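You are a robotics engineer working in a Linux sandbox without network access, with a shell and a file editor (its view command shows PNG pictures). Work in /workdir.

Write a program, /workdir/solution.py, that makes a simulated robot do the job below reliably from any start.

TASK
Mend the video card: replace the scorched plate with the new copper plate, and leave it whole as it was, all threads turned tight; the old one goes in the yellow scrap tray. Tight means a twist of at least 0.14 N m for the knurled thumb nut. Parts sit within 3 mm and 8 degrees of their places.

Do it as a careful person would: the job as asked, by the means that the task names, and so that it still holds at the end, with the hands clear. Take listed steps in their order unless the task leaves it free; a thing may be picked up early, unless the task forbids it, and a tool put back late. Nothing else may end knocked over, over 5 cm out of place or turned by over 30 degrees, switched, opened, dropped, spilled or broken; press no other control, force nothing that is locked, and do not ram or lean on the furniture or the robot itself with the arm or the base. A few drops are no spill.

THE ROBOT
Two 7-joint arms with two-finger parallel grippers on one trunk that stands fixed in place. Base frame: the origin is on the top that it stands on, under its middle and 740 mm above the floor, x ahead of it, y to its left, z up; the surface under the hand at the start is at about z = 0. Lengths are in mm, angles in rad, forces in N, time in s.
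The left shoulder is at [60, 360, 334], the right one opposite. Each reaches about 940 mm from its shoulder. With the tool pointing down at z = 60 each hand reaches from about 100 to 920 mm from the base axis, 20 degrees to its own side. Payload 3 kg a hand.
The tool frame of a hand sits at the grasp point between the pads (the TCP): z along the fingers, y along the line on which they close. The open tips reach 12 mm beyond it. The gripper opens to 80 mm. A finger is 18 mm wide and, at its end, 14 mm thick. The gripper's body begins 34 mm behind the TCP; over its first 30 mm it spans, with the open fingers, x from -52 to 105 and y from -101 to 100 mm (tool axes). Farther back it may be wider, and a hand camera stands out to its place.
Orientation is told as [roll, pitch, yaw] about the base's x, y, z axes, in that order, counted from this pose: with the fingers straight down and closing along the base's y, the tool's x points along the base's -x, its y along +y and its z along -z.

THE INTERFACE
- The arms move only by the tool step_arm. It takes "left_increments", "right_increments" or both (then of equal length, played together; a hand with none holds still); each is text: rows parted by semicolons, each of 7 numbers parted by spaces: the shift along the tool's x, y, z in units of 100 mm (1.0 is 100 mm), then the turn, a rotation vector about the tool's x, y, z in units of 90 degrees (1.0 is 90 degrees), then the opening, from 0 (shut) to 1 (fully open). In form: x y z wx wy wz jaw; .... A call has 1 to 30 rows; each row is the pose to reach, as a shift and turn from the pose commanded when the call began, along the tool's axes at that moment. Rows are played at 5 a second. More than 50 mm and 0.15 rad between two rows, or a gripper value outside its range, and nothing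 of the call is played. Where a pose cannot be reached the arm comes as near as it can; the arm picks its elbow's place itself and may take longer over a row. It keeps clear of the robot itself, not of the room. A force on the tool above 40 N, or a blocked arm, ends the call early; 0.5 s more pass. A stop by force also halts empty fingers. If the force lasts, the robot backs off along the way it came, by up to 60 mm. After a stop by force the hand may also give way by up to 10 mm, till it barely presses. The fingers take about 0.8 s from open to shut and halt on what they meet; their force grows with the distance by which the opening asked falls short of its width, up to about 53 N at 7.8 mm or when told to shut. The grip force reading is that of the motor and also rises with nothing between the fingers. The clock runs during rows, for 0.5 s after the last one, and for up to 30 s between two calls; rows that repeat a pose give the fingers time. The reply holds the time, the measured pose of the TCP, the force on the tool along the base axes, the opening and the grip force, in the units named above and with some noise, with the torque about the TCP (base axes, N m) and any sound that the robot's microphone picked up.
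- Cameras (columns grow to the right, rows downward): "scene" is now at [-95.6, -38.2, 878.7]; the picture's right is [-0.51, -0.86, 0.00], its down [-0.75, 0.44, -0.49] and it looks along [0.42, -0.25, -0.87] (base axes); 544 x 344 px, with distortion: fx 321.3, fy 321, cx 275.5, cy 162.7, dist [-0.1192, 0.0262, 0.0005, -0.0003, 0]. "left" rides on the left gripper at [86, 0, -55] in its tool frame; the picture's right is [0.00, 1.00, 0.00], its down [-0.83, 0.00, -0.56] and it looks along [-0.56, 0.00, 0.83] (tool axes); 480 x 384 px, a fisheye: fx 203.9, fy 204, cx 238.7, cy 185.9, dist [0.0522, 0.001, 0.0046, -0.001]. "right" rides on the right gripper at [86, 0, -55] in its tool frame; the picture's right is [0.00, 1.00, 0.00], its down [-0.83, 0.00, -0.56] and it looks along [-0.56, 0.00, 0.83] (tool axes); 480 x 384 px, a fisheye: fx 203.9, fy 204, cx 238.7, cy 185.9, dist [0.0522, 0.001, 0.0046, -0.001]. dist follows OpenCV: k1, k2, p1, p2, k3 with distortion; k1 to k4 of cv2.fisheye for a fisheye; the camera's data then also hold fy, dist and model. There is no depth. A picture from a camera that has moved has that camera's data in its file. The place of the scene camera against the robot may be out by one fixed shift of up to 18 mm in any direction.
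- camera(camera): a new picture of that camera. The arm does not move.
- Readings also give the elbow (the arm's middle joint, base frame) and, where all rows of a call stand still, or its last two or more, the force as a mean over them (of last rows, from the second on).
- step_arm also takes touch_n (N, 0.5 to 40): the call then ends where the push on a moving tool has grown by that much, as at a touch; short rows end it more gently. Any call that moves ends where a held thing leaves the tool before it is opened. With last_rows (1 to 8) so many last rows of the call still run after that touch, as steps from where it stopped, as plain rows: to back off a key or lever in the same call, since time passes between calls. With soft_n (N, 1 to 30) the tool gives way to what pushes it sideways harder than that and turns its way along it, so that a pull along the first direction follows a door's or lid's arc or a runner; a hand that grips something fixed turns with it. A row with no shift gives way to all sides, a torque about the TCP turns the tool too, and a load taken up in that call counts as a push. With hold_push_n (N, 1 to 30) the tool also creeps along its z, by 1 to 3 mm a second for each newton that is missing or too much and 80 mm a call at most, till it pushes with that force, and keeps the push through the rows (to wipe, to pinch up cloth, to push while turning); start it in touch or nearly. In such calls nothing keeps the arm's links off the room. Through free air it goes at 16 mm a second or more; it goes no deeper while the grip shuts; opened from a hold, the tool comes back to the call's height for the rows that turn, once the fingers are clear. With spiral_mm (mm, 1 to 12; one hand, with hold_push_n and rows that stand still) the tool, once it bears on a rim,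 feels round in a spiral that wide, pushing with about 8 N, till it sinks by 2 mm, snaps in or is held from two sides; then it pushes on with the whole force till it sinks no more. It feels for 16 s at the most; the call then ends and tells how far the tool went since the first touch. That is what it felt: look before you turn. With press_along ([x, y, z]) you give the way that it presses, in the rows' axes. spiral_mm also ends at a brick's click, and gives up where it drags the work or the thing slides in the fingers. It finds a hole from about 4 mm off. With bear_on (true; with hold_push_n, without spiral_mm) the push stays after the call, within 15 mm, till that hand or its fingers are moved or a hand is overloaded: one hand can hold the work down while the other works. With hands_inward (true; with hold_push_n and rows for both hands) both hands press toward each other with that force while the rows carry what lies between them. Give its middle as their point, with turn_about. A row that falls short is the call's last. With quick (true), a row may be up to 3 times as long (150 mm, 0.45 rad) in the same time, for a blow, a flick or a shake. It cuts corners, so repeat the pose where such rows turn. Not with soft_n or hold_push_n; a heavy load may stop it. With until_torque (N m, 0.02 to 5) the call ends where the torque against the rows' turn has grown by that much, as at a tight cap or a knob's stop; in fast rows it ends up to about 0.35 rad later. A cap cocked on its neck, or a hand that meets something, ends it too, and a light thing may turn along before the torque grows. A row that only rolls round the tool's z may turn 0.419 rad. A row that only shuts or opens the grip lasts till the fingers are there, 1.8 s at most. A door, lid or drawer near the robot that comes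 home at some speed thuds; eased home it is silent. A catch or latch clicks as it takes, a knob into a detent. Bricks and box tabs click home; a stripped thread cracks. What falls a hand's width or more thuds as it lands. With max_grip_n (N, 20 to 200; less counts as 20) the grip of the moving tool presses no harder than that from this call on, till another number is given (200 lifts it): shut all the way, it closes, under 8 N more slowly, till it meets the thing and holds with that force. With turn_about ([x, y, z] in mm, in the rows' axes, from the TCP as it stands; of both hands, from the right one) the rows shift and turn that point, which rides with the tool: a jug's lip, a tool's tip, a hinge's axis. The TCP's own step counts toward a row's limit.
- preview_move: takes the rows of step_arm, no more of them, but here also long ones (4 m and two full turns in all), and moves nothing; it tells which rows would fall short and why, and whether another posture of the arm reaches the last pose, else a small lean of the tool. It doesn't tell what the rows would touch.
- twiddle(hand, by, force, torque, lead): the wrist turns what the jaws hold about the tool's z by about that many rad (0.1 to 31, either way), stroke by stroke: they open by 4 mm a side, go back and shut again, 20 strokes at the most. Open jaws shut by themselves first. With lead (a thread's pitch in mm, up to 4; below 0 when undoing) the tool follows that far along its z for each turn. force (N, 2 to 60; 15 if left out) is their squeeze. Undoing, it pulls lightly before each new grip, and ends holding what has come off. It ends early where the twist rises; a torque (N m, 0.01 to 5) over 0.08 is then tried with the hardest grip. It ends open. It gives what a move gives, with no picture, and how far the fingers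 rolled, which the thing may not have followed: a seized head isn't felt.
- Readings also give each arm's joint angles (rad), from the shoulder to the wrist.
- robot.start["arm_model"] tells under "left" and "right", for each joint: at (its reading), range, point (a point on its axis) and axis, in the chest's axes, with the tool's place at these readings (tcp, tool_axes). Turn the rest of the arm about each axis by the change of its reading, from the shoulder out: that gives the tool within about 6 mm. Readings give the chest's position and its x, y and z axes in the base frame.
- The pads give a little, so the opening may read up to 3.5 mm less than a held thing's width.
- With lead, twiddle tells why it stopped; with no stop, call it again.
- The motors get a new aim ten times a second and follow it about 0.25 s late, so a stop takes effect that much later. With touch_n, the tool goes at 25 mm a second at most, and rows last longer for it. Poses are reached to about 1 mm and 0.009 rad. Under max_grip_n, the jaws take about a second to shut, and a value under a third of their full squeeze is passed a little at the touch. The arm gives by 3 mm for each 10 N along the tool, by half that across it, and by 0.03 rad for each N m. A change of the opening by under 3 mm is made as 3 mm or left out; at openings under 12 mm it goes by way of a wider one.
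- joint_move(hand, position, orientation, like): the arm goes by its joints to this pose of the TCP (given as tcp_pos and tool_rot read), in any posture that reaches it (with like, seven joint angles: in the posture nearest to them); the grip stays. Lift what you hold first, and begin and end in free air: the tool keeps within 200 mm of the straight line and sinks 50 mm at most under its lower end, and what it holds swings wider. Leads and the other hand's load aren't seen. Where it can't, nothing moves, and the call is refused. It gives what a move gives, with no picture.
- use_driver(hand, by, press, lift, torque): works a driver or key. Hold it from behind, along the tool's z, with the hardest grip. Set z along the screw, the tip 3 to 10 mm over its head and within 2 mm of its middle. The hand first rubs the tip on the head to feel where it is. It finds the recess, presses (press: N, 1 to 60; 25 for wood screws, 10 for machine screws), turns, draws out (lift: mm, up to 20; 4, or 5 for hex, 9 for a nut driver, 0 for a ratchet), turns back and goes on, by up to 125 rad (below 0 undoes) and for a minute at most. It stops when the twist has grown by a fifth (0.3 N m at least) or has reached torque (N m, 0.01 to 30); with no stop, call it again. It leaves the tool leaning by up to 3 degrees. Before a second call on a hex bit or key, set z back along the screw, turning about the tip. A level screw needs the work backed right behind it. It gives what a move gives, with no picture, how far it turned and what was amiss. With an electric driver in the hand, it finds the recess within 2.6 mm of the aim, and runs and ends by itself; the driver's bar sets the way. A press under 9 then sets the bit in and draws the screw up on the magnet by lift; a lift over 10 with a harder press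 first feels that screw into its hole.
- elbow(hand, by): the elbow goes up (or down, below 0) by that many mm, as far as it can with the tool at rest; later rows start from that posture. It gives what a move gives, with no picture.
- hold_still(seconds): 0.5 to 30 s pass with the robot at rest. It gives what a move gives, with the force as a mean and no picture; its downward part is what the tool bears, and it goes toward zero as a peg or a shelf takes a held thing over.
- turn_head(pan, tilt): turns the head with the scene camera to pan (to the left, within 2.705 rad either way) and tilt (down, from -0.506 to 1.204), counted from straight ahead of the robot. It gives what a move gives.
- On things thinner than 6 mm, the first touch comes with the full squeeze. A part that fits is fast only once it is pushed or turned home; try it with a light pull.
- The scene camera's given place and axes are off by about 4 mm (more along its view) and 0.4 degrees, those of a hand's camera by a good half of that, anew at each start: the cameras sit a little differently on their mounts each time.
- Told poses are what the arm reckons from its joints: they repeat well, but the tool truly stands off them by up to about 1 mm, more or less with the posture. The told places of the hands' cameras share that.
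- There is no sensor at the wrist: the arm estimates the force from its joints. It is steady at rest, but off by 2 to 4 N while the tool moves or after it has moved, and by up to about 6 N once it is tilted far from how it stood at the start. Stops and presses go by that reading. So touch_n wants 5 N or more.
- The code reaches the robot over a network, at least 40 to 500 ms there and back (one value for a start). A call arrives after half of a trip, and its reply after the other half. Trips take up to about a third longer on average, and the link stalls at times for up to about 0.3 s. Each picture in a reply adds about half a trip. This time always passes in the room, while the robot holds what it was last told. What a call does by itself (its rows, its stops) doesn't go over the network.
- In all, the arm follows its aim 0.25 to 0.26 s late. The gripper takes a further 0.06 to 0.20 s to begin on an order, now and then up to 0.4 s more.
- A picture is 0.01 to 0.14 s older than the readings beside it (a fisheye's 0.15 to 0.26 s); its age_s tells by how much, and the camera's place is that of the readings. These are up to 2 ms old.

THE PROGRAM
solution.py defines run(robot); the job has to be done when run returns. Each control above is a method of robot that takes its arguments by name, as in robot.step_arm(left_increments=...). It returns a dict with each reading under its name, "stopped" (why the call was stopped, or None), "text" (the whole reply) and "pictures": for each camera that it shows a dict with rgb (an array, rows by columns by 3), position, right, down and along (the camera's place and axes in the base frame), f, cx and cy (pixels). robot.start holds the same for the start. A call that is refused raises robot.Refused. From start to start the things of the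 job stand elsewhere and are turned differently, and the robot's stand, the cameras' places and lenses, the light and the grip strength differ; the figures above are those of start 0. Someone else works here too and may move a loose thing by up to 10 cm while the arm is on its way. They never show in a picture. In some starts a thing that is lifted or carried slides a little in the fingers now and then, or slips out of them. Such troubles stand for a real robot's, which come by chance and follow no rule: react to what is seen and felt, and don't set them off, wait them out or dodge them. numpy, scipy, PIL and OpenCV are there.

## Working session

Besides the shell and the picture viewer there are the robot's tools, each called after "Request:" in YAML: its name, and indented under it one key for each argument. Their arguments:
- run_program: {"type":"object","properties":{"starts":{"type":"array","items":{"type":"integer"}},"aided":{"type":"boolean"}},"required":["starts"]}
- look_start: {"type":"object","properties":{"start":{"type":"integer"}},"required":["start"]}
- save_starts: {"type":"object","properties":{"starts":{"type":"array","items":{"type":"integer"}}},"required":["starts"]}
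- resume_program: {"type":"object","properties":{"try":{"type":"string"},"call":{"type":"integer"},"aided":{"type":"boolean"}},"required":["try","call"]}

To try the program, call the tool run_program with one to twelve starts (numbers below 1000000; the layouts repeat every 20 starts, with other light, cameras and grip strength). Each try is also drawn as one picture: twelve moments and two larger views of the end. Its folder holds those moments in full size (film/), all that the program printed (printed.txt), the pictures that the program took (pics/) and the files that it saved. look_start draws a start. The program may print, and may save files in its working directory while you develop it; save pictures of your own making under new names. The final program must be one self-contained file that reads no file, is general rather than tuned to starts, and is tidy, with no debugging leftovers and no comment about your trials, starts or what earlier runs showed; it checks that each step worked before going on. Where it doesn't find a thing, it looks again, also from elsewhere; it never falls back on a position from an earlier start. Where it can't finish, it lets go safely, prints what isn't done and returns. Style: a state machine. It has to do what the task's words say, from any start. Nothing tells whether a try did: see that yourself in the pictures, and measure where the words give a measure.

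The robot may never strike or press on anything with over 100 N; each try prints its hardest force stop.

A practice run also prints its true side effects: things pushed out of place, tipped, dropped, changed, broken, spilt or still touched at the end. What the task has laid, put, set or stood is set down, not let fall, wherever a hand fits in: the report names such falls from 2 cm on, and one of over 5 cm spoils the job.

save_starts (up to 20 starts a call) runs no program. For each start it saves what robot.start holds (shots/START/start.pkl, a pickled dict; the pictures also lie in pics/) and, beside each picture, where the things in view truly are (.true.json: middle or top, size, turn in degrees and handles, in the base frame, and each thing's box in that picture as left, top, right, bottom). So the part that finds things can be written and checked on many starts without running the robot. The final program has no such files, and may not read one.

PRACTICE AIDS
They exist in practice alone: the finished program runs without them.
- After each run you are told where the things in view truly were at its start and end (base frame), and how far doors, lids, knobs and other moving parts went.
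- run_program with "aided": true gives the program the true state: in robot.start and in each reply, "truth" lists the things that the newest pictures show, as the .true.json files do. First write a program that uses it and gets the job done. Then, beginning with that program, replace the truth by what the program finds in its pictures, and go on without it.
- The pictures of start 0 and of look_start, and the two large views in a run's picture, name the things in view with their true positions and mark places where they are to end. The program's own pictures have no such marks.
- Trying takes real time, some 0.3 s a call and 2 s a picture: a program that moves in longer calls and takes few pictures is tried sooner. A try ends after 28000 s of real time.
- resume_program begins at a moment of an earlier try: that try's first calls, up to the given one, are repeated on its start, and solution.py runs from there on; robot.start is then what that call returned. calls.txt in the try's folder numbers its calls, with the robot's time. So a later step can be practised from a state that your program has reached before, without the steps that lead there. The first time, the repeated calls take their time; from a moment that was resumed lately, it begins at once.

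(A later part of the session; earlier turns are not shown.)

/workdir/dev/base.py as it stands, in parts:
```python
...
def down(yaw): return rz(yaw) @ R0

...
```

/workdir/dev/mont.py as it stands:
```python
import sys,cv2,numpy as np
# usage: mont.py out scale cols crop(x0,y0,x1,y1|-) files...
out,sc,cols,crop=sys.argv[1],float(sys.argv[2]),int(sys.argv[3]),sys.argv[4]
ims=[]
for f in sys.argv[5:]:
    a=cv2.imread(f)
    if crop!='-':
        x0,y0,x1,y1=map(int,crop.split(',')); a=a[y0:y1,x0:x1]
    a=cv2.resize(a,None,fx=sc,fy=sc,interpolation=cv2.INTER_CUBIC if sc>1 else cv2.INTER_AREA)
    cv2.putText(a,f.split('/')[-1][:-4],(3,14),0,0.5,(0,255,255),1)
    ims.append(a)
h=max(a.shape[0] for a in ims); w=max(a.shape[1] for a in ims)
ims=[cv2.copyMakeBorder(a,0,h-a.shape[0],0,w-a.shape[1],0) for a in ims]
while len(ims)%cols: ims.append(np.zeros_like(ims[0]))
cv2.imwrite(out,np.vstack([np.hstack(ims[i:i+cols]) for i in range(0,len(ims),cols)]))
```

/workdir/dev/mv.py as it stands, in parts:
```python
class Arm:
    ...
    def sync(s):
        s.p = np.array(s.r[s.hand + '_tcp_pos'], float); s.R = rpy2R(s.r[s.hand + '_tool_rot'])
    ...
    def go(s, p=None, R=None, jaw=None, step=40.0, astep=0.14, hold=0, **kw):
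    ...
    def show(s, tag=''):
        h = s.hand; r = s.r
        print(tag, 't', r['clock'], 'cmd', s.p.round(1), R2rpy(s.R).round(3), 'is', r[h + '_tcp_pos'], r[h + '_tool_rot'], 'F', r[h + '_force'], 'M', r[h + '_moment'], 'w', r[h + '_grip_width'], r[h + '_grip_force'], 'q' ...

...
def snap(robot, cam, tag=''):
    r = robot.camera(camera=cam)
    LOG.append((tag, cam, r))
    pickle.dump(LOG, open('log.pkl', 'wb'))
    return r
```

View /workdir/tmp/a.png

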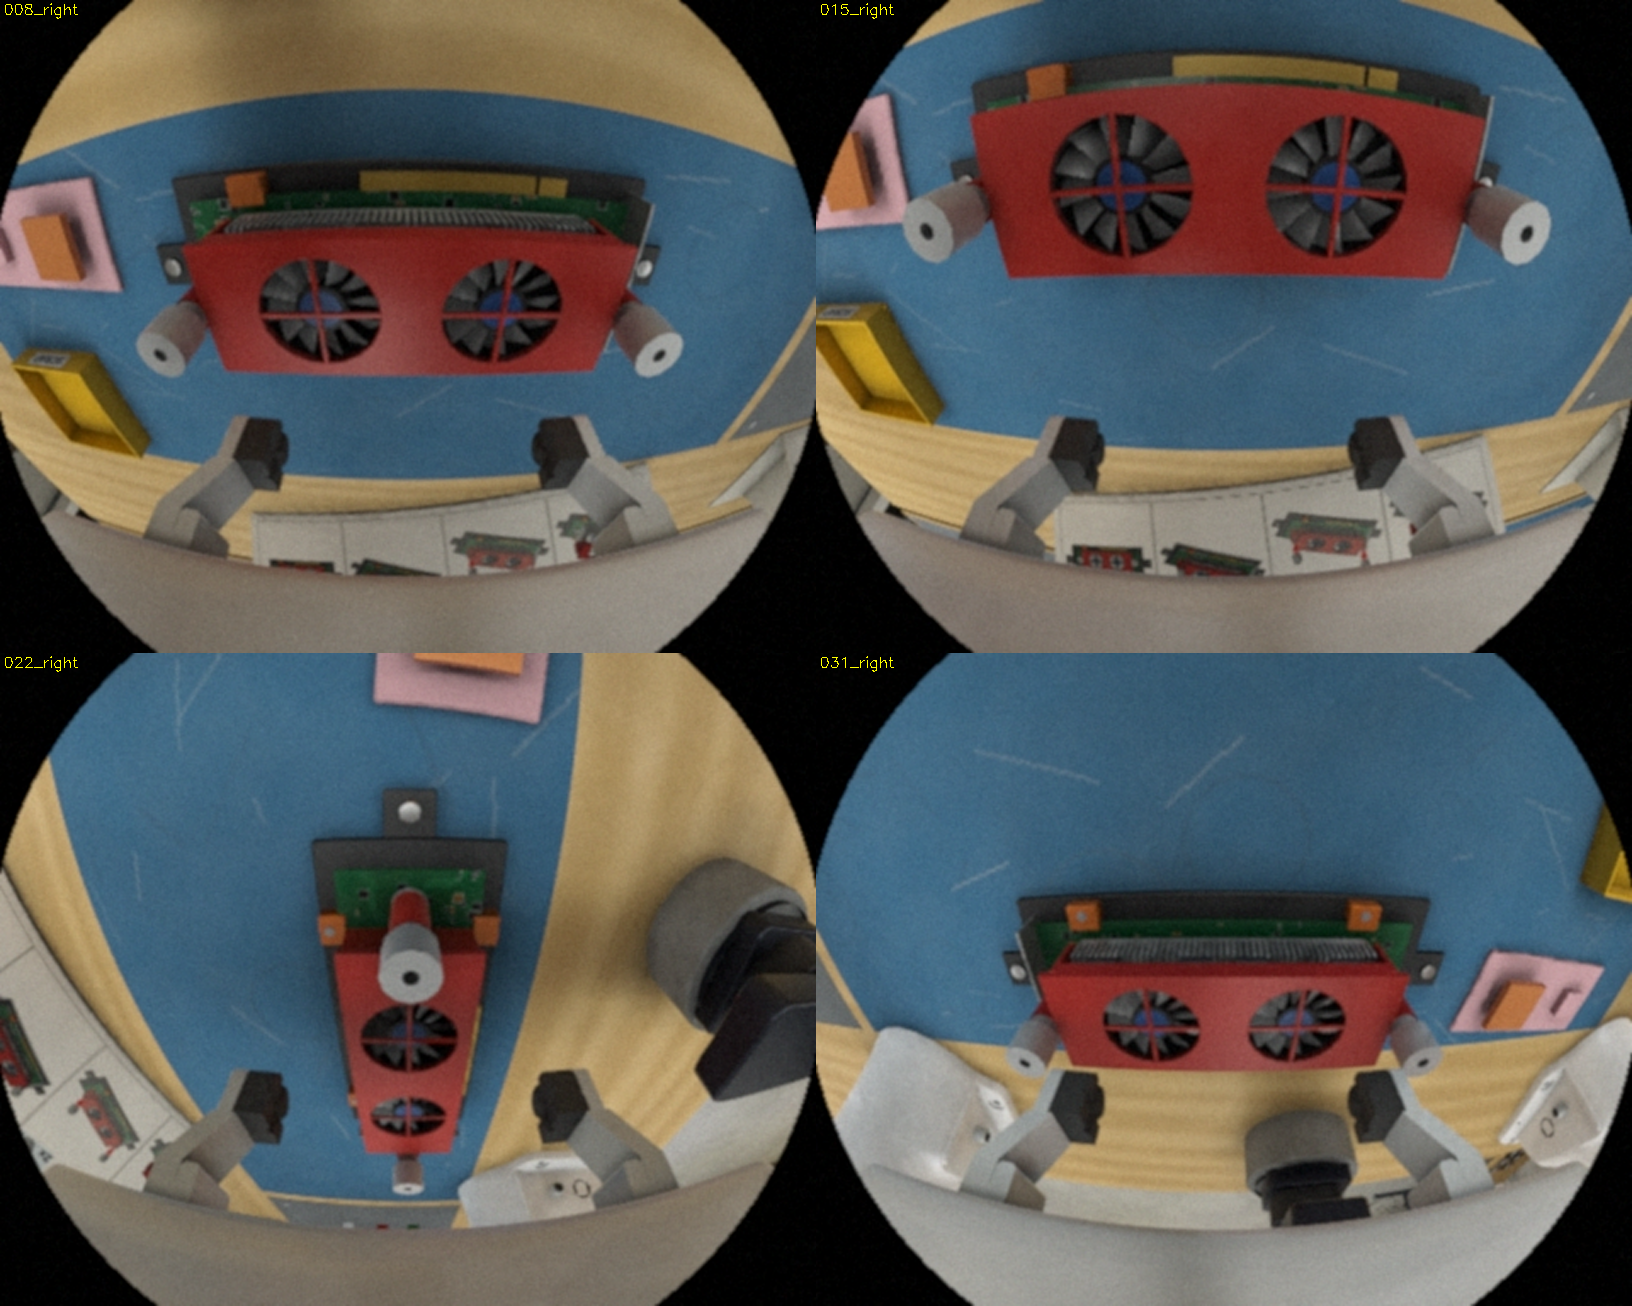

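```bash
cd /workdir; cat >> dev/mv.py <<'EOF'

def truth(r, *names):
    for t in r['truth'] if isinstance(r['truth'], list) else r['truth']['things']:
        if 'centre' in t and any(n in t['name'] for n in names):
            print('   T', t['name'], t['centre'], t['yaw'], t['tilt'], t['foot_top_z'], t['size'])
def tiltR(yaw, pitch):
    return down(yaw) @ Rot.from_rotvec([0, pitch, 0]).as_matrix()
EOF
cat > dev/ex2.py <<'EOF'
import time
def run(robot):
    a = Arm(robot, 'right')
    a.go([380, -183, 335])
    def view(pos, R, tag):
        a.go(pos, R, hold=2); a.show(tag); return snap(robot, 'right', tag)
    view([260, 70, 250], down(3.14), 'x')
    view([285, 70, 60], down(3.14), 'x')
    view([275, 70, 45], down(3.14), 'x')
    view([255, 70, 50], tiltR(3.14,-0.3), 'x')
    view([255, 10, 50], tiltR(3.14,-0.3), 'x')
    view([255, 130, 50], tiltR(3.14,-0.3), 'x')
    view([270, 70, 130], down(3.14), 'x')
    view([195, -16, 130], down(1.57), 'x')
    a.go(jaw=0.45, hold=3)
    r = view([195, -16, 68], down(1.57), 'x'); truth(r, 'nut')
    for i in range(8):
        t = time.time()
        r = robot.twiddle(hand='right', by=-6.28, lead=-1.0, force=30); print(r['text'], time.time() - t); print([k for k in r])
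        a.r = r; a.sync()
        r = snap(robot, 'right'); truth(r, 'nut')
        if a.r['right_grip_force'] > 5: break
EOF
cat dev/base.py dev/mv.py dev/ex2.py > solution.py
```

```text
(no output)
```

Request:
run_program:
  starts: [7]
  aided: true

```text
start 7: the program ran to its end; ended at 229 s after 34 calls; force stops 0; side effects: gpu nut1 is still touched; picture: runs/005_start7/film.png
truly, at the start (base frame, mm): copper plate middle [172.0, -136.0, 16.0], turned -95.0 degrees; wide heat sink middle [195.0, 70.0, 30.0], turned -90.0 degrees; card fan middle [195.0, 103.0, 42.0], turned -90.0 degrees; card fan middle [195.0, 37.0, 42.0], turned -90.0 degrees; fan shroud middle [195.0, 70.0, 37.0], turned -90.0 degrees; knurled thumb nut middle [195.0, 156.0, 64.0], turned -90.0 degrees; knurled thumb nut middle [195.0, -16.0, 64.0], turned -90.0 degrees; yellow scrap tray top [316.0, -218.0, 4.0], turned 90.0 degrees; video card leaflet middle [541.0, 123.0, 133.0], turned -77.0 degrees; yellow scrap tray middle [316.0, -218.0, 12.0], turned -90.0 degrees; screen care kit leaflet middle [901.0, 60.0, 133.0], turned 90.0 degrees
truly, at the end (base frame, mm): copper plate middle [172.0, -136.0, 16.0], turned -95.0 degrees; wide heat sink middle [196.0, 70.0, 30.0], turned -90.0 degrees; card fan middle [195.0, 103.0, 42.0], turned -90.0 degrees; card fan middle [196.0, 37.0, 42.0], turned -90.0 degrees; fan shroud middle [196.0, 70.0, 37.0], turned -90.0 degrees; knurled thumb nut middle [195.0, 156.0, 64.0], turned -90.0 degrees; knurled thumb nut middle [195.0, -16.0, 74.0], turned 122.0 degrees; yellow scrap tray top [316.0, -218.0, 4.0], turned 90.0 degrees; plate holder middle [169.0, -175.0, 7.0], turned -95.0 degrees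; yellow scrap tray middle [316.0, -218.0, 12.0], turned -90.0 degrees; video card leaflet middle [541.0, 123.0, 133.0], turned -77.0 degrees; screen care kit leaflet middle [901.0, 60.0, 133.0], turned 90.0 degrees
94.9, -16.1, 73.6]
right_tool_rot: [0.009, 0.014, -1.548]
right_force: [-0.2, 0.9, 0.4]
right_mean force: [-0.16, 0.74, 0.35]
right_moment: [-0.15, 0.01, 0.05]
right_grip_width: 32.0
right_grip_force: 0.1
right_joint angles: [-0.143, 0.384, 1.117, 2.733, -1.025, 0.403, -2.81]
right_elbow: [221.0, -308.1, 614.1]
chest position: [-0.1, -0.1, 334.2]
chest axes: [[1.0, 0.0, 0.0], [0.0, 1.0, 0.0], [0.0, 0.0, 1.0]]
head pan, tilt: [0.096, 1.213]
fingers rolled: -6.283
strokes: 3 31.8224995136261
['stopped', 'text', 'clock', 'left_tcp_pos', 'left_tool_rot', 'left_force', 'left_mean force', 'left_moment', 'left_grip_width', 'left_grip_force', 'left_joint angles', 'left_elbow', 'right_tcp_pos', 'right_tool_rot', 'right_force', 'right_mean force', 'right_moment', 'right_grip_width', 'right_grip_force', 'right_joint angles', 'right_elbow', 'chest position', 'chest axes', 'head pan, tilt', 'fingers rolled', 'strokes', 'truth', 'pictures']
   T knurled thumb nut [195.0, 156.0, 64.0] -90.0 0 [52.0, 76.0] [20.0, 20.0, 24.0]
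   T knurled thumb nut [195.0, -16.0, 68.0] -88.0 0 [56.0, 80.0] [20.0, 20.0, 24.0]
clock: 229.1
left_tcp_pos: [613.0, 190.4, 363.6]
left_tool_rot: [0.0, 0.0, 0.0]
left_force: [0.3, 0.5, 0.3]
left_moment: [-0.1, -0.01, 0.02]
left_grip_width: 80.0
left_grip_force: 0.1
left_joint angles: [0.22, 0.072, 0.08, 1.899, -0.007, 1.173, 0.302]
left_elbow: [159.9, 331.0, 643.0]
right_tcp_pos: [194.8, -16.3, 79.3]
right_tool_rot: [0.01, 0.012, -1.02]
right_force: [0.3, 1.3, 0.4]
right_moment: [-0.18, -0.07, 0.05]
right_grip_width: 20.0
right_grip_force: 25.6
right_joint angles: [-0.271, 0.466, 1.229, 2.726, -1.105, 0.485, -3.295]
right_elbow: [241.2, -329.9, 604.1]
chest position: [-0.1, -0.1, 334.2]
chest axes: [[1.0, 0.0, 0.0], [0.0, 1.0, 0.0], [0.0, 0.0, 1.0]]
head pan, tilt: [0.096, 1.213]
fingers rolled: -3.665
strokes: 2
stopped: it has come off its thread and is still held 16.637797117233276
['stopped', 'text', 'clock', 'left_tcp_pos', 'left_tool_rot', 'left_force', 'left_moment', 'left_grip_width', 'left_grip_force', 'left_joint angles', 'left_elbow', 'right_tcp_pos', 'right_tool_rot', 'right_force', 'right_moment', 'right_grip_width', 'right_grip_force', 'right_joint angles', 'right_elbow', 'chest position', 'chest axes', 'head pan, tilt', 'fingers rolled', 'strokes', 'truth', 'pictures']
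   T knurled thumb nut [195.0, 156.0, 64.0] -90.0 0 [52.0, 76.0] [20.0, 20.0, 24.0]
   T knurled thumb nut [195.0, -16.0, 74.0] 122.0 1 [62.0, 87.0] [20.0, 20.0, 24.0]
```

```bash
cd /workdir; grep -v "^left\|^chest\|^head\|^\['st\|elbow" runs/005_start7/printed.txt | cut -c1-230; P=runs/005_start7/pics; ls $P | grep png | tr '\n' ' '
```

```text
x t 7.3 cmd [260.  70. 250.] [0.   0.   3.14] is [259.9, 69.8, 249.5] [0.0, 0.004, 3.14] F [0.1, 0.4, 0.9] M [-0.05, -0.08, 0.0] w 80.0 0.1 q [1.025, -0.108, 0.112, 2.426, 0.012, 0.822, -2.012]
x t 9.7 cmd [285.  70.  60.] [0.   0.   3.14] is [284.8, 70.0, 59.8] [0.0, 0.004, 3.14] F [-0.8, 0.7, 0.8] M [-0.1, -0.2, 0.0] w 80.0 0.1 q [1.038, 0.363, 0.044, 2.433, -0.056, 0.344, -2.007]
x t 11.3 cmd [275.  70.  45.] [0.   0.   3.14] is [275.4, 70.0, 44.8] [0.0, 0.004, 3.14] F [0.1, 1.6, 0.4] M [-0.13, -0.06, 0.03] w 80.0 0.0 q [1.054, 0.398, 0.042, 2.438, -0.066, 0.304, -1.983]
x t 13.3 cmd [255.  70.  50.] [ 0.   -0.3   3.14] is [255.2, 70.0, 49.6] [0.0, -0.299, -3.14] F [0.4, 1.5, 0.3] M [-0.09, -0.08, 0.04] w 80.0 0.1 q [0.745, 0.424, 0.33, 2.368, 0.248, 0.532, -2.309]
x t 15.2 cmd [255.  10.  50.] [ 0.   -0.3   3.14] is [254.6, 9.6, 49.9] [0.0, -0.299, -3.14] F [-0.2, 2.1, 0.1] M [-0.09, -0.13, 0.04] w 80.0 0.1 q [0.649, 0.33, 0.363, 2.536, 0.297, 0.476, -2.414]
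x t 17.2 cmd [255. 130.  50.] [ 0.   -0.3   3.14] is [254.7, 129.7, 49.4] [0.0, -0.299, -3.14] F [-0.4, 0.6, 0.6] M [0.04, -0.17, 0.04] w 80.0 0.1 q [0.831, 0.522, 0.302, 2.185, 0.206, 0.6, -2.218]
x t 19.2 cmd [270.  70. 130.] [0.   0.   3.14] is [269.3, 69.6, 129.7] [-0.002, 0.003, 3.14] F [-0.5, 1.1, 0.8] M [-0.06, -0.13, 0.06] w 80.0 0.1 q [0.929, 0.164, 0.182, 2.477, -0.066, 0.503, -1.976]
x t 23.0 cmd [195. -16. 130.] [0.   0.   1.57] is [194.5, -16.4, 130.0] [-0.002, -0.002, 1.573] F [0.2, 1.0, 1.1] M [-0.05, -0.07, 0.04] w 80.0 0.0 q [0.99, -0.098, 0.222, 2.827, 0.052, 0.407, -0.41]
x t 26.8 cmd [195. -16.  68.] [0.   0.   1.57] is [194.5, -16.2, 67.4] [-0.002, -0.002, 1.573] F [0.1, 1.3, 1.2] M [-0.17, -0.03, 0.14] w 36.3 0.0 q [0.977, 0.143, 0.187, 2.806, -0.14, 0.194, -0.274]
   T knurled thumb nut [195.0, 156.0, 64.0] -90.0 0 [52.0, 76.0] [20.0, 20.0, 24.0]
   T knurled thumb nut [195.0, -16.0, 64.0] -90.0 0 [52.0, 76.0] [20.0, 20.0, 24.0]
clock: 51.0
right_tcp_pos: [194.8, -16.1, 68.8]
right_tool_rot: [-0.012, 0.0, -1.569]
right_force: [0.1, 1.1, 0.7]
right_mean force: [0.05, 1.19, 0.59]
right_moment: [-0.17, -0.03, 0.05]
right_grip_width: 32.0
right_grip_force: 0.1
right_joint angles: [0.157, 0.255, 0.867, 2.761, -0.702, 0.286, -3.023]
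fingers rolled: -6.283
strokes: 3 37.055317640304565
   T knurled thumb nut [195.0, 156.0, 64.0] -90.0 0 [52.0, 76.0] [20.0, 20.0, 24.0]
   T knurled thumb nut [195.0, -16.0, 64.0] -90.0 0 [52.0, 76.0] [20.0, 20.0, 24.0]
clock: 82.2
right_tcp_pos: [194.9, -15.9, 69.6]
right_tool_rot: [-0.003, -0.017, -1.566]
right_force: [-0.1, 0.7, 0.2]
right_mean force: [-0.16, 0.73, 0.11]
right_moment: [-0.11, -0.04, 0.01]
right_grip_width: 32.0
right_grip_force: 0.1
right_joint angles: [0.024, 0.309, 0.986, 2.737, -0.836, 0.358, -2.922]
fingers rolled: -6.283
strokes: 3 34.18875813484192
   T knurled thumb nut [195.0, 156.0, 64.0] -90.0 0 [52.0, 76.0] [20.0, 20.0, 24.0]
   T knurled thumb nut [195.0, -16.0, 65.0] -90.0 0 [53.0, 77.0] [20.0, 20.0, 24.0]
clock: 114.3
right_tcp_pos: [194.7, -16.2, 70.6]
right_tool_rot: [0.009, -0.017, -1.561]
right_force: [-1.0, 1.4, -0.7]
right_mean force: [-1.01, 1.22, -0.64]
right_moment: [-0.2, -0.15, 0.06]
right_grip_width: 32.0
right_grip_force: 0.0
right_joint angles: [-0.047, 0.34, 1.049, 2.73, -0.92, 0.394, -2.864]
fingers rolled: -6.283
strokes: 3 35.29714059829712
   T knurled thumb nut [195.0, 156.0, 64.0] -90.0 0 [52.0, 76.0] [20.0, 20.0, 24.0]
   T knurled thumb nut [195.0, -16.0, 66.0] -90.0 0 [54.0, 78.0] [20.0, 20.0, 24.0]
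clock: 147.0
right_tcp_pos: [194.9, -15.9, 71.4]
right_tool_rot: [0.014, -0.011, -1.557]
right_force: [0.4, 0.9, 1.2]
right_mean force: [0.33, 0.89, 1.29]
right_moment: [0.06, -0.01, 0.07]
right_grip_width: 32.0
right_grip_force: 0.2
right_joint angles: [-0.082, 0.36, 1.077, 2.728, -0.97, 0.407, -2.829]
fingers rolled: -6.283
strokes: 3 33.30253338813782
   T knurled thumb nut [195.0, 156.0, 64.0] -90.0 0 [52.0, 76.0] [20.0, 20.0, 24.0]
   T knurled thumb nut [195.0, -16.0, 67.0] -89.0 0 [55.0, 79.0] [20.0, 20.0, 24.0]
clock: 179.3
right_tcp_pos: [194.9, -16.3, 72.2]
right_tool_rot: [0.016, -0.002, -1.548]
right_force: [0.1, 1.2, 1.1]
right_mean force: [0.14, 1.34, 1.08]
right_moment: [-0.2, -0.05, -0.04]
right_grip_width: 32.0
right_grip_force: 0.0
right_joint angles: [-0.11, 0.37, 1.096, 2.73, -1.005, 0.408, -2.815]
fingers rolled: -6.283
strokes: 3 30.132574319839478
   T knurled thumb nut [195.0, 156.0, 64.0] -90.0 0 [52.0, 76.0] [20.0, 20.0, 24.0]
   T knurled thumb nut [195.0, -16.0, 68.0] -88.0 0 [56.0, 80.0] [20.0, 20.0, 24.0]
clock: 211.8
right_tcp_pos: [194.9, -16.1, 73.6]
right_tool_rot: [0.009, 0.014, -1.548]
right_force: [-0.2, 0.9, 0.4]
right_mean force: [-0.16, 0.74, 0.35]
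right_moment: [-0.15, 0.01, 0.05]
right_grip_width: 32.0
right_grip_force: 0.1
right_joint angles: [-0.143, 0.384, 1.117, 2.733, -1.025, 0.403, -2.81]
fingers rolled: -6.283
strokes: 3 31.8224995136261
   T knurled thumb nut [195.0, 156.0, 64.0] -90.0 0 [52.0, 76.0] [20.0, 20.0, 24.0]
   T knurled thumb nut [195.0, -16.0, 68.0] -88.0 0 [56.0, 80.0] [20.0, 20.0, 24.0]
clock: 229.1
right_tcp_pos: [194.8, -16.3, 79.3]
right_tool_rot: [0.01, 0.012, -1.02]
right_force: [0.3, 1.3, 0.4]
right_moment: [-0.18, -0.07, 0.05]
right_grip_width: 20.0
right_grip_force: 25.6
right_joint angles: [-0.271, 0.466, 1.229, 2.726, -1.105, 0.485, -3.295]
fingers rolled: -3.665
strokes: 2
stopped: it has come off its thread and is still held 16.637797117233276
   T knurled thumb nut [195.0, 156.0, 64.0] -90.0 0 [52.0, 76.0] [20.0, 20.0, 24.0]
   T knurled thumb nut [195.0, -16.0, 74.0] 122.0 1 [62.0, 87.0] [20.0, 20.0, 24.0]
000_left.png 000_right.png 000_scene.png 004_right.png 006_right.png 008_right.png 011_right.png 013_right.png 015_right.png 018_right.png 020_right.png 024_right.png 027_right.png 030_right.png 033_right.png 036_right.png 039_right.png 042_right.png 045_right.png 
```

```bash
cd /workdir; P=runs/005_start7/pics; python3 dev/mont.py tmp/a.png 3.3 1 0,110,480,290 $P/008_right.png $P/011_right.png ;  python3 dev/mont.py tmp/b.png 1.7 2 - $P/013_right.png $P/015_right.png $P/020_right.png $P/045_right.png
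```

```text
(no output)
```

View /workdir/tmp/a.png

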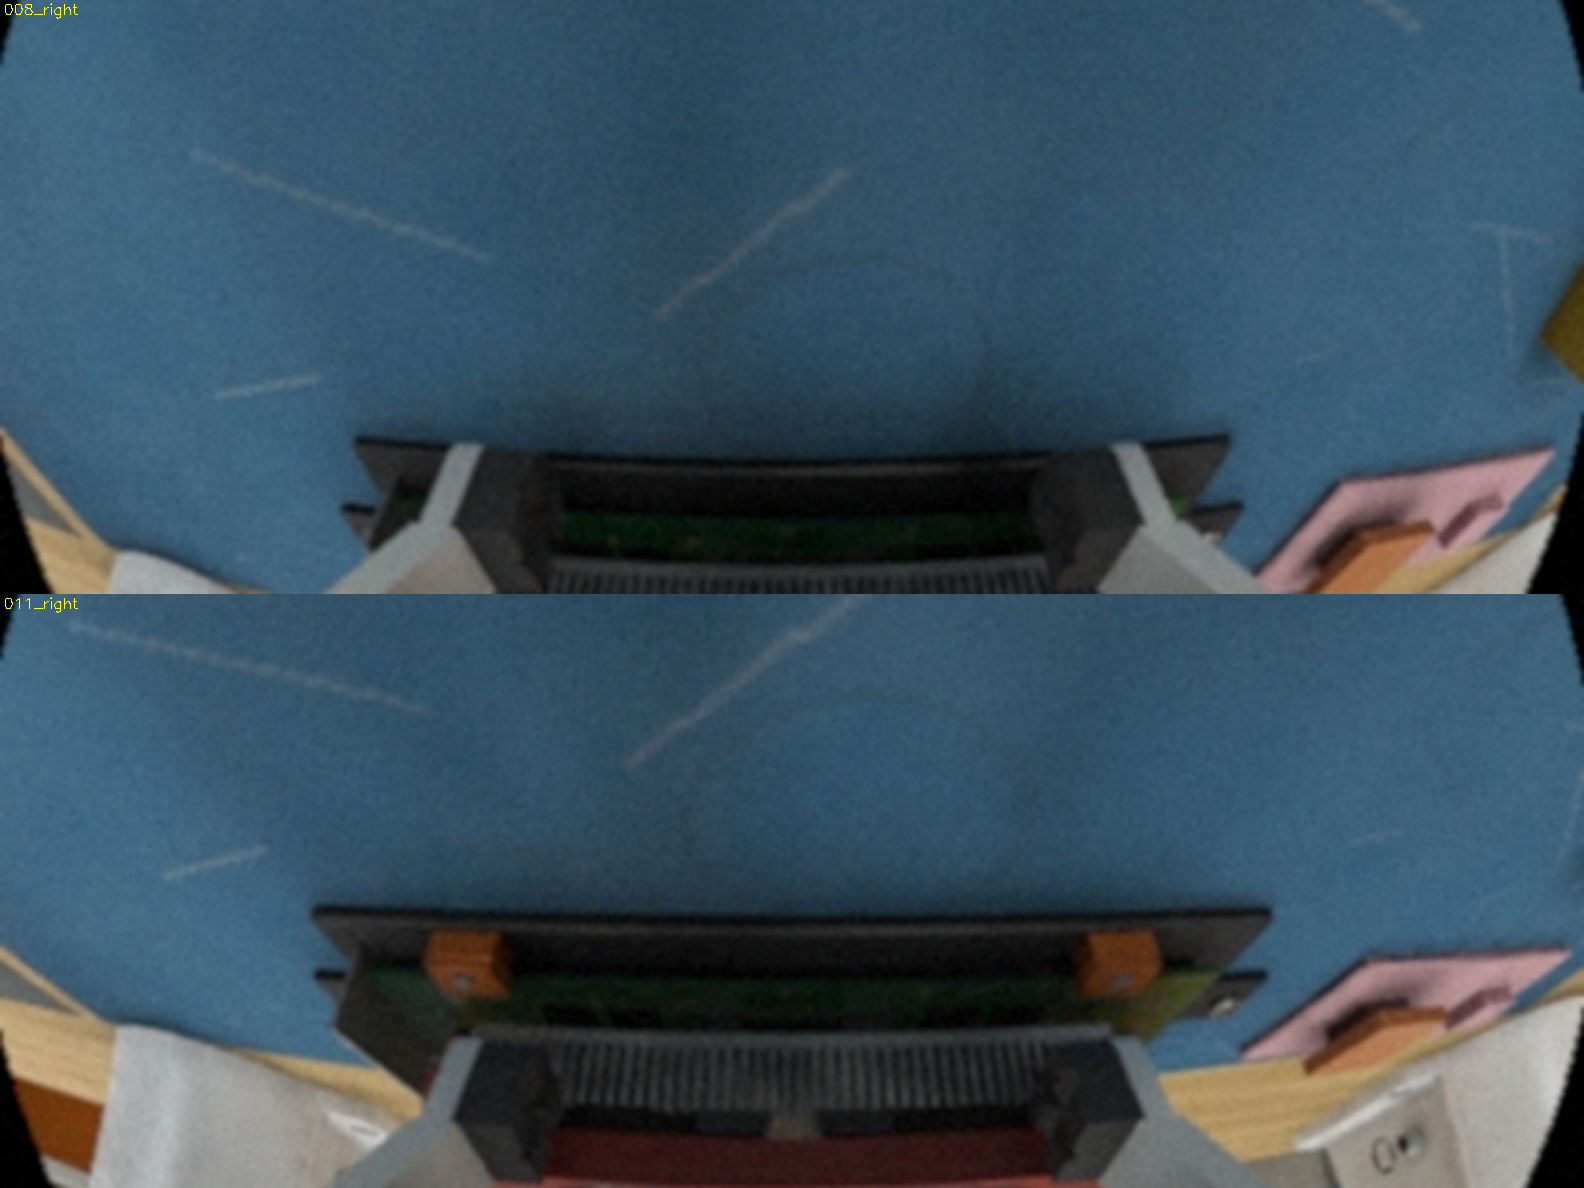

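View /workdir/tmp/b.png

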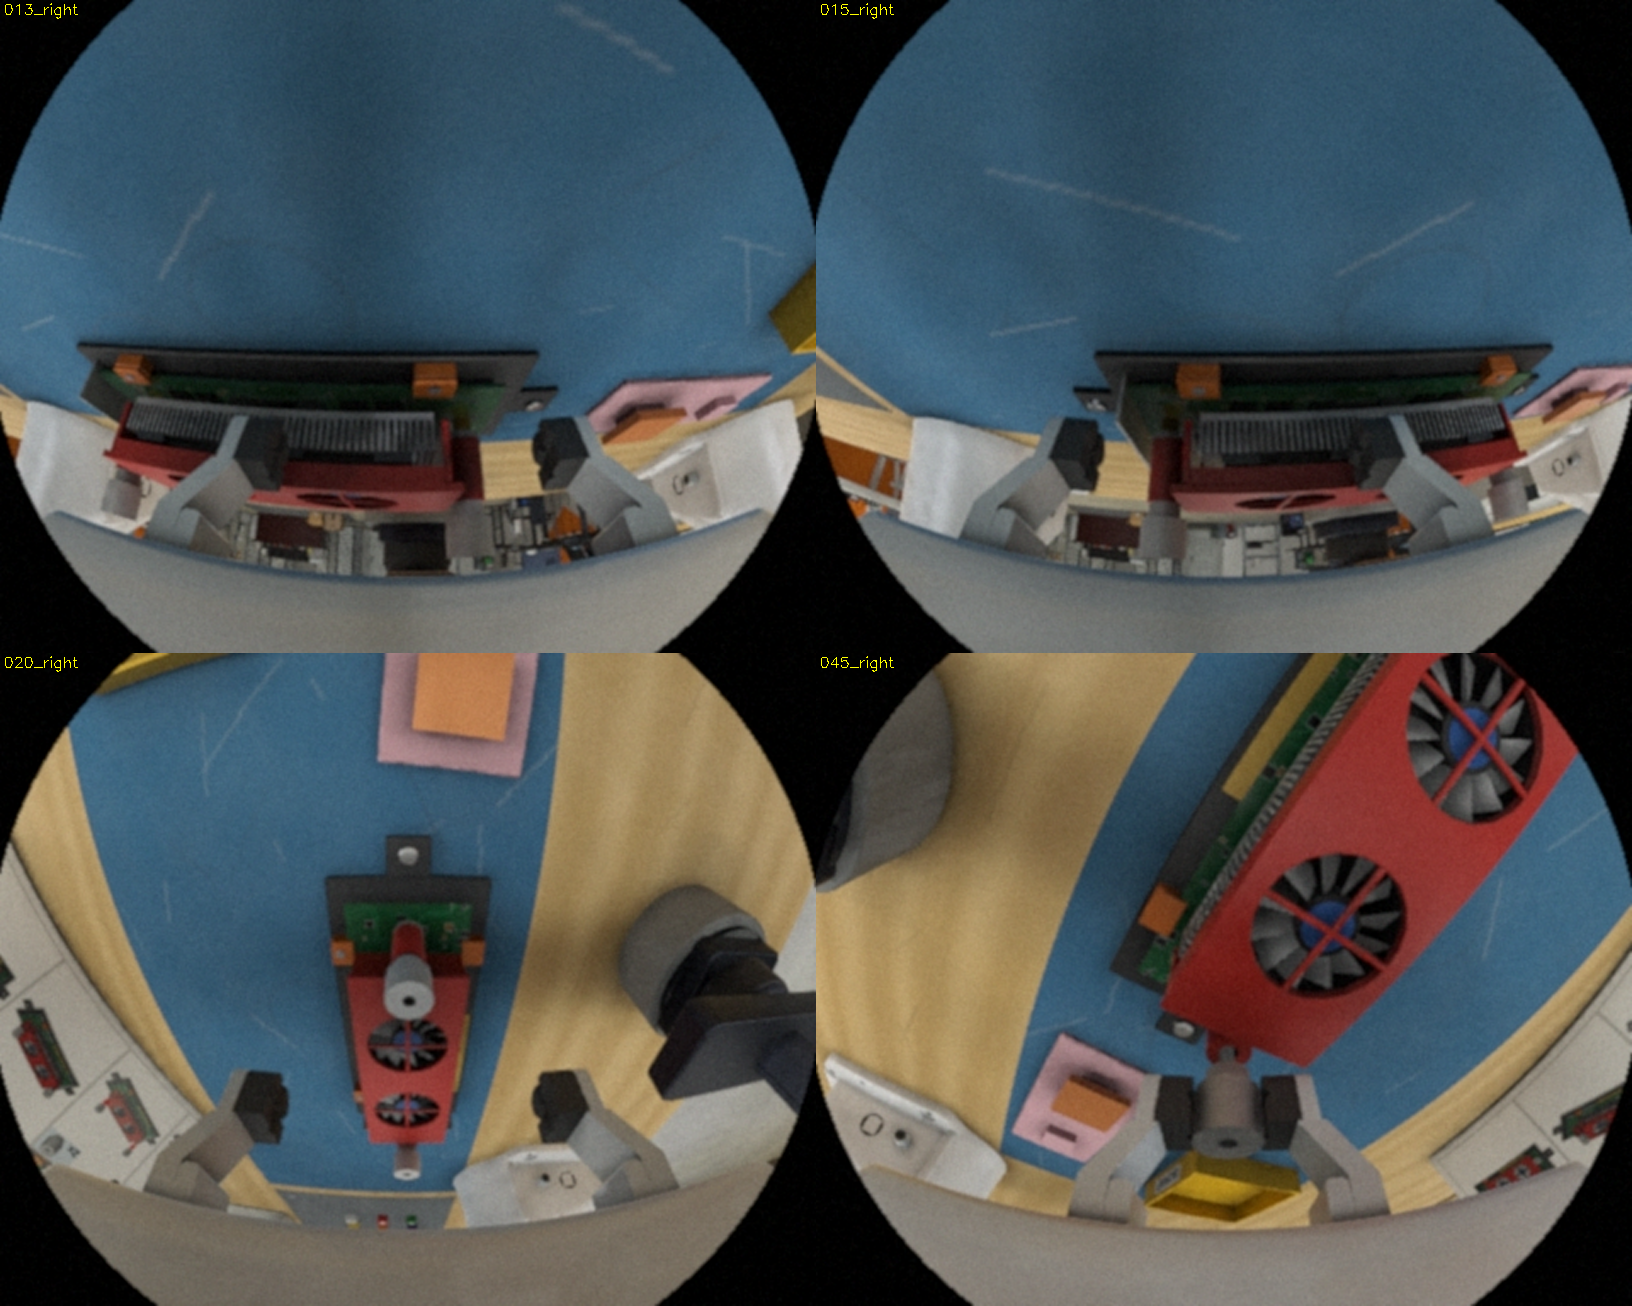

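```bash
cd /workdir; tail -3 runs/005_start7/calls.txt; cat > dev/ex3.py <<'EOF'
import time
def run(robot):
    a = Arm(robot, 'right'); a.jaw = 0.0
    def view(pos, R, tag):
        a.go(pos, R, hold=2); a.show(tag); return snap(robot, 'right', tag)
    r = view([195, -16, 100], down(0), 'lift'); truth(r, 'nut')
    a.go([300, -16, 100]); a.go([300, -16, 30])
    r = a.go([300, -16, 10], step=3, touch_n=6); print(r['text']); a.show('touch')
    a.go(jaw=0.45, hold=3); r = view([300, -16, 60], down(0), 'parked'); truth(r, 'nut')
    a.go([300, -16, 110]); a.go([195, 156, 110], down(-0.8)); a.go([195, 156, 68], down(-0.8), hold=1)
    z = 68
    for i in range(14):
        t = time.time()
        a.go(jaw=0.0, max_grip_n=30); a.show('shut')
        z += 0.7 * 4 / 6.283
        a.go([195, 156, z - 0.2], down(1.2), astep=0.4, max_grip_n=30)
        r = a.go([195, 156, z], down(3.2), astep=0.4); a.show('turned'); truth(r, 'nut')
        if i >= 9:
            r = a.go([195, 156, z + 2], hold=3); a.show('pull'); truth(r, 'nut')
            if r['right_force'][2] > -3: break
            a.go([195, 156, z])
        a.go(jaw=0.4)
        a.go([195, 156, z], down(1.2), astep=0.4); a.go([195, 156, z], down(-0.8), astep=0.4); a.show('back')
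        print('real', time.time() - t)
    r = view([195, 156, 100], down(3.2), 'lift'); truth(r, 'nut')
    a.go([195, 156, 100], down(1.5), astep=0.4)
    a.go([300, 156, 100], down(0)); a.go([300, 156, 30])
    r = a.go([300, 156, 10], step=3, touch_n=6); a.show('touch')
    a.go(jaw=0.45, hold=3); r = view([300, 156, 60], down(0), 'parked'); truth(r, 'nut')
    a.go([300, 156, 110], jaw=1)
    view([215, 70, 110], down(0), 'nonuts')
    view([195, 70, 100], down(1.57), 'nonuts')
    view([195, 70, 36], down(1.57), 'at stack')
EOF
cat dev/base.py dev/mv.py dev/ex3.py > solution.py
```

```text
32 212.1 s camera
33 229.1 s twiddle
34 229.3 s camera
```

Request:
resume_program:
  try: "005_start7"
  call: 33
  aided: true

```text
start 7: the program crashed; ended at 253 s after 19 calls; force stops 2, the hardest at 64 N; side effects: none; picture: runs/006_start7/film.png
truly, at the start (base frame, mm): copper plate middle [172.0, -136.0, 16.0], turned -95.0 degrees; wide heat sink middle [195.0, 70.0, 30.0], turned -90.0 degrees; card fan middle [195.0, 103.0, 42.0], turned -90.0 degrees; card fan middle [195.0, 37.0, 42.0], turned -90.0 degrees; fan shroud middle [195.0, 70.0, 37.0], turned -90.0 degrees; knurled thumb nut middle [195.0, 156.0, 64.0], turned -90.0 degrees; knurled thumb nut middle [195.0, -16.0, 64.0], turned -90.0 degrees; yellow scrap tray top [316.0, -218.0, 4.0], turned 90.0 degrees; video card leaflet middle [541.0, 123.0, 133.0], turned -77.0 degrees; yellow scrap tray middle [316.0, -218.0, 12.0], turned -90.0 degrees; screen care kit leaflet middle [901.0, 60.0, 133.0], turned 90.0 degrees
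truly, at the end (base frame, mm): copper plate middle [172.0, -136.0, 16.0], turned -95.0 degrees; wide heat sink middle [195.0, 70.0, 30.0], turned -90.0 degrees; card fan middle [195.0, 103.0, 42.0], turned -90.0 degrees; card fan middle [196.0, 37.0, 42.0], turned -90.0 degrees; fan shroud middle [195.0, 70.0, 37.0], turned -90.0 degrees; knurled thumb nut middle [195.0, 156.0, 64.0], turned -98.0 degrees; knurled thumb nut middle [266.0, -82.0, 9.0], turned -70.0 degrees; yellow scrap tray top [316.0, -218.0, 4.0], turned 90.0 degrees; video card leaflet middle [541.0, 123.0, 133.0], turned -77.0 degrees; white keycap middle [289.0, 542.0, 6.0], turned -83.0 degrees; plate holder middle [169.0, -175.0, 7.0], turned -95.0 degrees; yellow keycap middle [291.0, 590.0, 6.0], turned -84.0 degrees; yellow scrap tray middle [316.0, -218.0, 12.0], turned -90.0 degrees; screen care kit leaflet middle [901.0, 60.0, 133.0], turned 90.0 degrees
332, 1.396, 2.67, -1.627, 1.271, -3.632]
parked t 237.3 cmd [300. -16.  60.] [-0.  0.  0.] is [198.3, -13.6, 74.4] [0.011, 0.003, -0.506] F [-0.5, 0.2, 0.5] M [-0.03, -0.11, 0.13] w 36.1 0.0 q [-0.508, 1.244, 1.388, 2.669, -1.588, 1.19, -3.643]
   T knurled thumb nut [195.0, 156.0, 64.0] -90.0 0 [52.0, 76.0] [20.0, 20.0, 24.0]
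   T knurled thumb nut [266.0, -82.0, 9.0] -70.0 90 [-4.0, 22.0] [20.0, 20.0, 24.0]
shut t 244.1 cmd [195. 156.  68.] [ 0.   0.  -0.8] is [192.7, 188.3, 43.9] [0.015, 0.014, -1.312] F [-0.3, 0.7, 0.1] M [-0.04, -0.08, 0.11] w 0.0 0.0 q [0.11, 1.438, 1.323, 2.042, -1.581, 1.281, -2.831]
turned t 246.3 cmd [195.  156.   68.4] [ 0.     0.    -3.083] is [190.0, 189.4, 43.7] [0.019, 0.0, -0.499] F [-5.8, 4.4, 0.5] M [-0.25, -0.14, -0.01] w 0.0 0.1 q [0.115, 1.44, 1.323, 2.039, -1.581, 1.281, -3.643]
   T knurled thumb nut [195.0, 156.0, 64.0] -90.0 0 [52.0, 76.0] [20.0, 20.0, 24.0]
   T knurled thumb nut [266.0, -82.0, 9.0] -70.0 90 [-4.0, 22.0] [20.0, 20.0, 24.0]
STOP stopped in row 3 (right hand): the force on the tool passed its limit at 64 N (the readings are from after the stop); the commanded pose is now the measured one
back t 251.2 cmd [213.7 188.1  43.3] [-7.000e-03  3.000e-03 -3.093e+00] is [213.7, 188.1, 43.3] [-0.007, 0.003, -3.093] F [-1.6, 1.2, 0.7] M [-0.1, -0.21, 0.07] w 32.0 0.1 q [0.089, 1.449, 1.326, 2.016, -1.569, 1.293, -1.101]
real 9.470021486282349
shut t 252.9 cmd [213.7 188.1  43.3] [-7.000e-03  3.000e-03 -3.093e+00] is [213.9, 188.1, 43.2] [-0.007, 0.008, -3.1] F [-1.1, 1.2, 0.7] M [-0.1, -0.17, 0.07] w 0.0 23.9 q [0.091, 1.445, 1.325, 2.016, -1.573, 1.293, -1.091]
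Traceback (most recent call last):
  File "solution.py", line 112, in run
    a.go([195, 156, z - 0.2], down(1.2), astep=0.4, max_grip_n=30)
    ~~~~^^^^^^^^^^^^^^^^^^^^^^^^^^^^^^^^^^^^^^^^^^^^^^^^^^^^^^^^^^
  File "solution.py", line 70, in go
    s.r = s.robot.step_arm(**{s.hand + '_increments': s.text(part)}, **kw)
          ~~~~~~~~~~~~~~~~^^^^^^^^^^^^^^^^^^^^^^^^^^^^^^^^^^^^^^^^^^^^^^^^
Refused: row 1 steps farther than a row can; nothing moved
```

```bash
cd /workdir; cut -c1-330 runs/006_start7/printed.txt | head -50
```

```text
lift t 231.2 cmd [195. -16. 100.] [-0.  0.  0.] is [195.4, -15.8, 89.4] [0.012, 0.002, -0.513] F [-0.1, 1.5, 0.5] M [-0.15, -0.17, 0.11] w 20.0 42.5 q [-0.536, 1.265, 1.442, 2.688, -1.56, 1.234, -3.637]
   T knurled thumb nut [195.0, 156.0, 64.0] -90.0 0 [52.0, 76.0] [20.0, 20.0, 24.0]
   T knurled thumb nut [195.0, -16.0, 85.0] 151.0 1 [72.0, 97.0] [20.0, 20.0, 24.0]
STOP stopped in row 2 (right hand): the force on the tool passed its limit at 40 N (the readings are from after the stop); the commanded pose is now the measured one
STOP stopped in row 2 (right hand): the force on the tool changed by as much as was asked; the commanded pose now lies on the row's line, as far along as the tool got
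clock: 234.7
left_tcp_pos: [613.0, 190.4, 363.6]
left_tool_rot: [0.0, 0.0, 0.0]
left_force: [0.5, 0.6, 0.6]
left_moment: [0.02, -0.09, -0.17]
left_grip_width: 80.0
left_grip_force: 0.2
left_joint angles: [0.22, 0.072, 0.08, 1.899, -0.007, 1.173, 0.302]
left_elbow: [159.9, 331.0, 643.0]
right_tcp_pos: [197.0, -14.0, 74.4]
right_tool_rot: [0.012, 0.004, -0.515]
right_force: [-0.4, 0.5, 1.0]
right_moment: [-0.03, -0.06, 0.14]
right_grip_width: 20.0
right_grip_force: 42.0
right_joint angles: [-0.524, 1.332, 1.396, 2.67, -1.627, 1.271, -3.632]
right_elbow: [370.1, -445.1, 395.1]
right joints allow a turn about the tool's z of: [5.585, 0.0]
chest position: [-0.1, -0.1, 334.2]
chest axes: [[1.0, 0.0, 0.0], [0.0, 1.0, 0.0], [0.0, 0.0, 1.0]]
head pan, tilt: [0.096, 1.213]
stops so far: 1, the hardest at 40 N
stopped in row 2 (right hand): the force on the tool changed by as much as was asked; the commanded pose now lies on the row's line, as far along as the tool got
touch t 234.7 cmd [197.  -14.   74.4] [ 0.012  0.004 -0.515] is [197.0, -14.0, 74.4] [0.012, 0.004, -0.515] F [-0.4, 0.5, 1.0] M [-0.03, -0.06, 0.14] w 20.0 42.0 q [-0.524, 1.332, 1.396, 2.67, -1.627, 1.271, -3.632]
parked t 237.3 cmd [300. -16.  60.] [-0.  0.  0.] is [198.3, -13.6, 74.4] [0.011, 0.003, -0.506] F [-0.5, 0.2, 0.5] M [-0.03, -0.11, 0.13] w 36.1 0.0 q [-0.508, 1.244, 1.388, 2.669, -1.588, 1.19, -3.643]
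   T knurled thumb nut [195.0, 156.0, 64.0] -90.0 0 [52.0, 76.0] [20.0, 20.0, 24.0]
   T knurled thumb nut [266.0, -82.0, 9.0] -70.0 90 [-4.0, 22.0] [20.0, 20.0, 24.0]
shut t 244.1 cmd [195. 156.  68.] [ 0.   0.  -0.8] is [192.7, 188.3, 43.9] [0.015, 0.014, -1.312] F [-0.3, 0.7, 0.1] M [-0.04, -0.08, 0.11] w 0.0 0.0 q [0.11, 1.438, 1.323, 2.042, -1.581, 1.281, -2.831]
turned t 246.3 cmd [195.  156.   68.4] [ 0.     0.    -3.083] is [190.0, 189.4, 43.7] [0.019, 0.0, -0.499] F [-5.8, 4.4, 0.5] M [-0.25, -0.14, -0.01] w 0.0 0.1 q [0.115, 1.44, 1.323, 2.039, -1.581, 1.281, -3.643]
   T knurled thumb nut [195.0, 156.0, 64.0] -90.0 0 [52.0, 76.0] [20.0, 20.0, 24.0]
   T knurled thumb nut [266.0, -82.0, 9.0] -70.0 90 [-4.0, 22.0] [20.0, 20.0, 24.0]
STOP stopped in row 3 (right hand): the force on the tool passed its limit at 64 N (the readings are from after the stop); the commanded pose is now the measured one
back t 251.2 cmd [213.7 188.1  43.3] [-7.000e-03  3.000e-03 -3.093e+00] is [213.7, 188.1, 43.3] [-0.007, 0.003, -3.093] F [-1.6, 1.2, 0.7] M [-0.1, -0.21, 0.07] w 32.0 0.1 q [0.089, 1.449, 1.326, 2.016, -1.569, 1.293, -1.101]
real 9.470021486282349
shut t 252.9 cmd [213.7 188.1  43.3] [-7.000e-03  3.000e-03 -3.093e+00] is [213.9, 188.1, 43.2] [-0.007, 0.008, -3.1] F [-1.1, 1.2, 0.7] M [-0.1, -0.17, 0.07] w 0.0 23.9 q [0.091, 1.445, 1.325, 2.016, -1.573, 1.293, -1.091]
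Traceback (most recent call last):
  File "solution.py", line 112, in run
    a.go([195, 156, z - 0.2], down(1.2), astep=0.4, max_grip_n=30)
    ~~~~^^^^^^^^^^^^^^^^^^^^^^^^^^^^^^^^^^^^^^^^^^^^^^^^^^^^^^^^^^
  File "solution.py", line 70, in go
    s.r = s.robot.step_arm(**{s.hand + '_increments': s.text(part)}, **kw)
```

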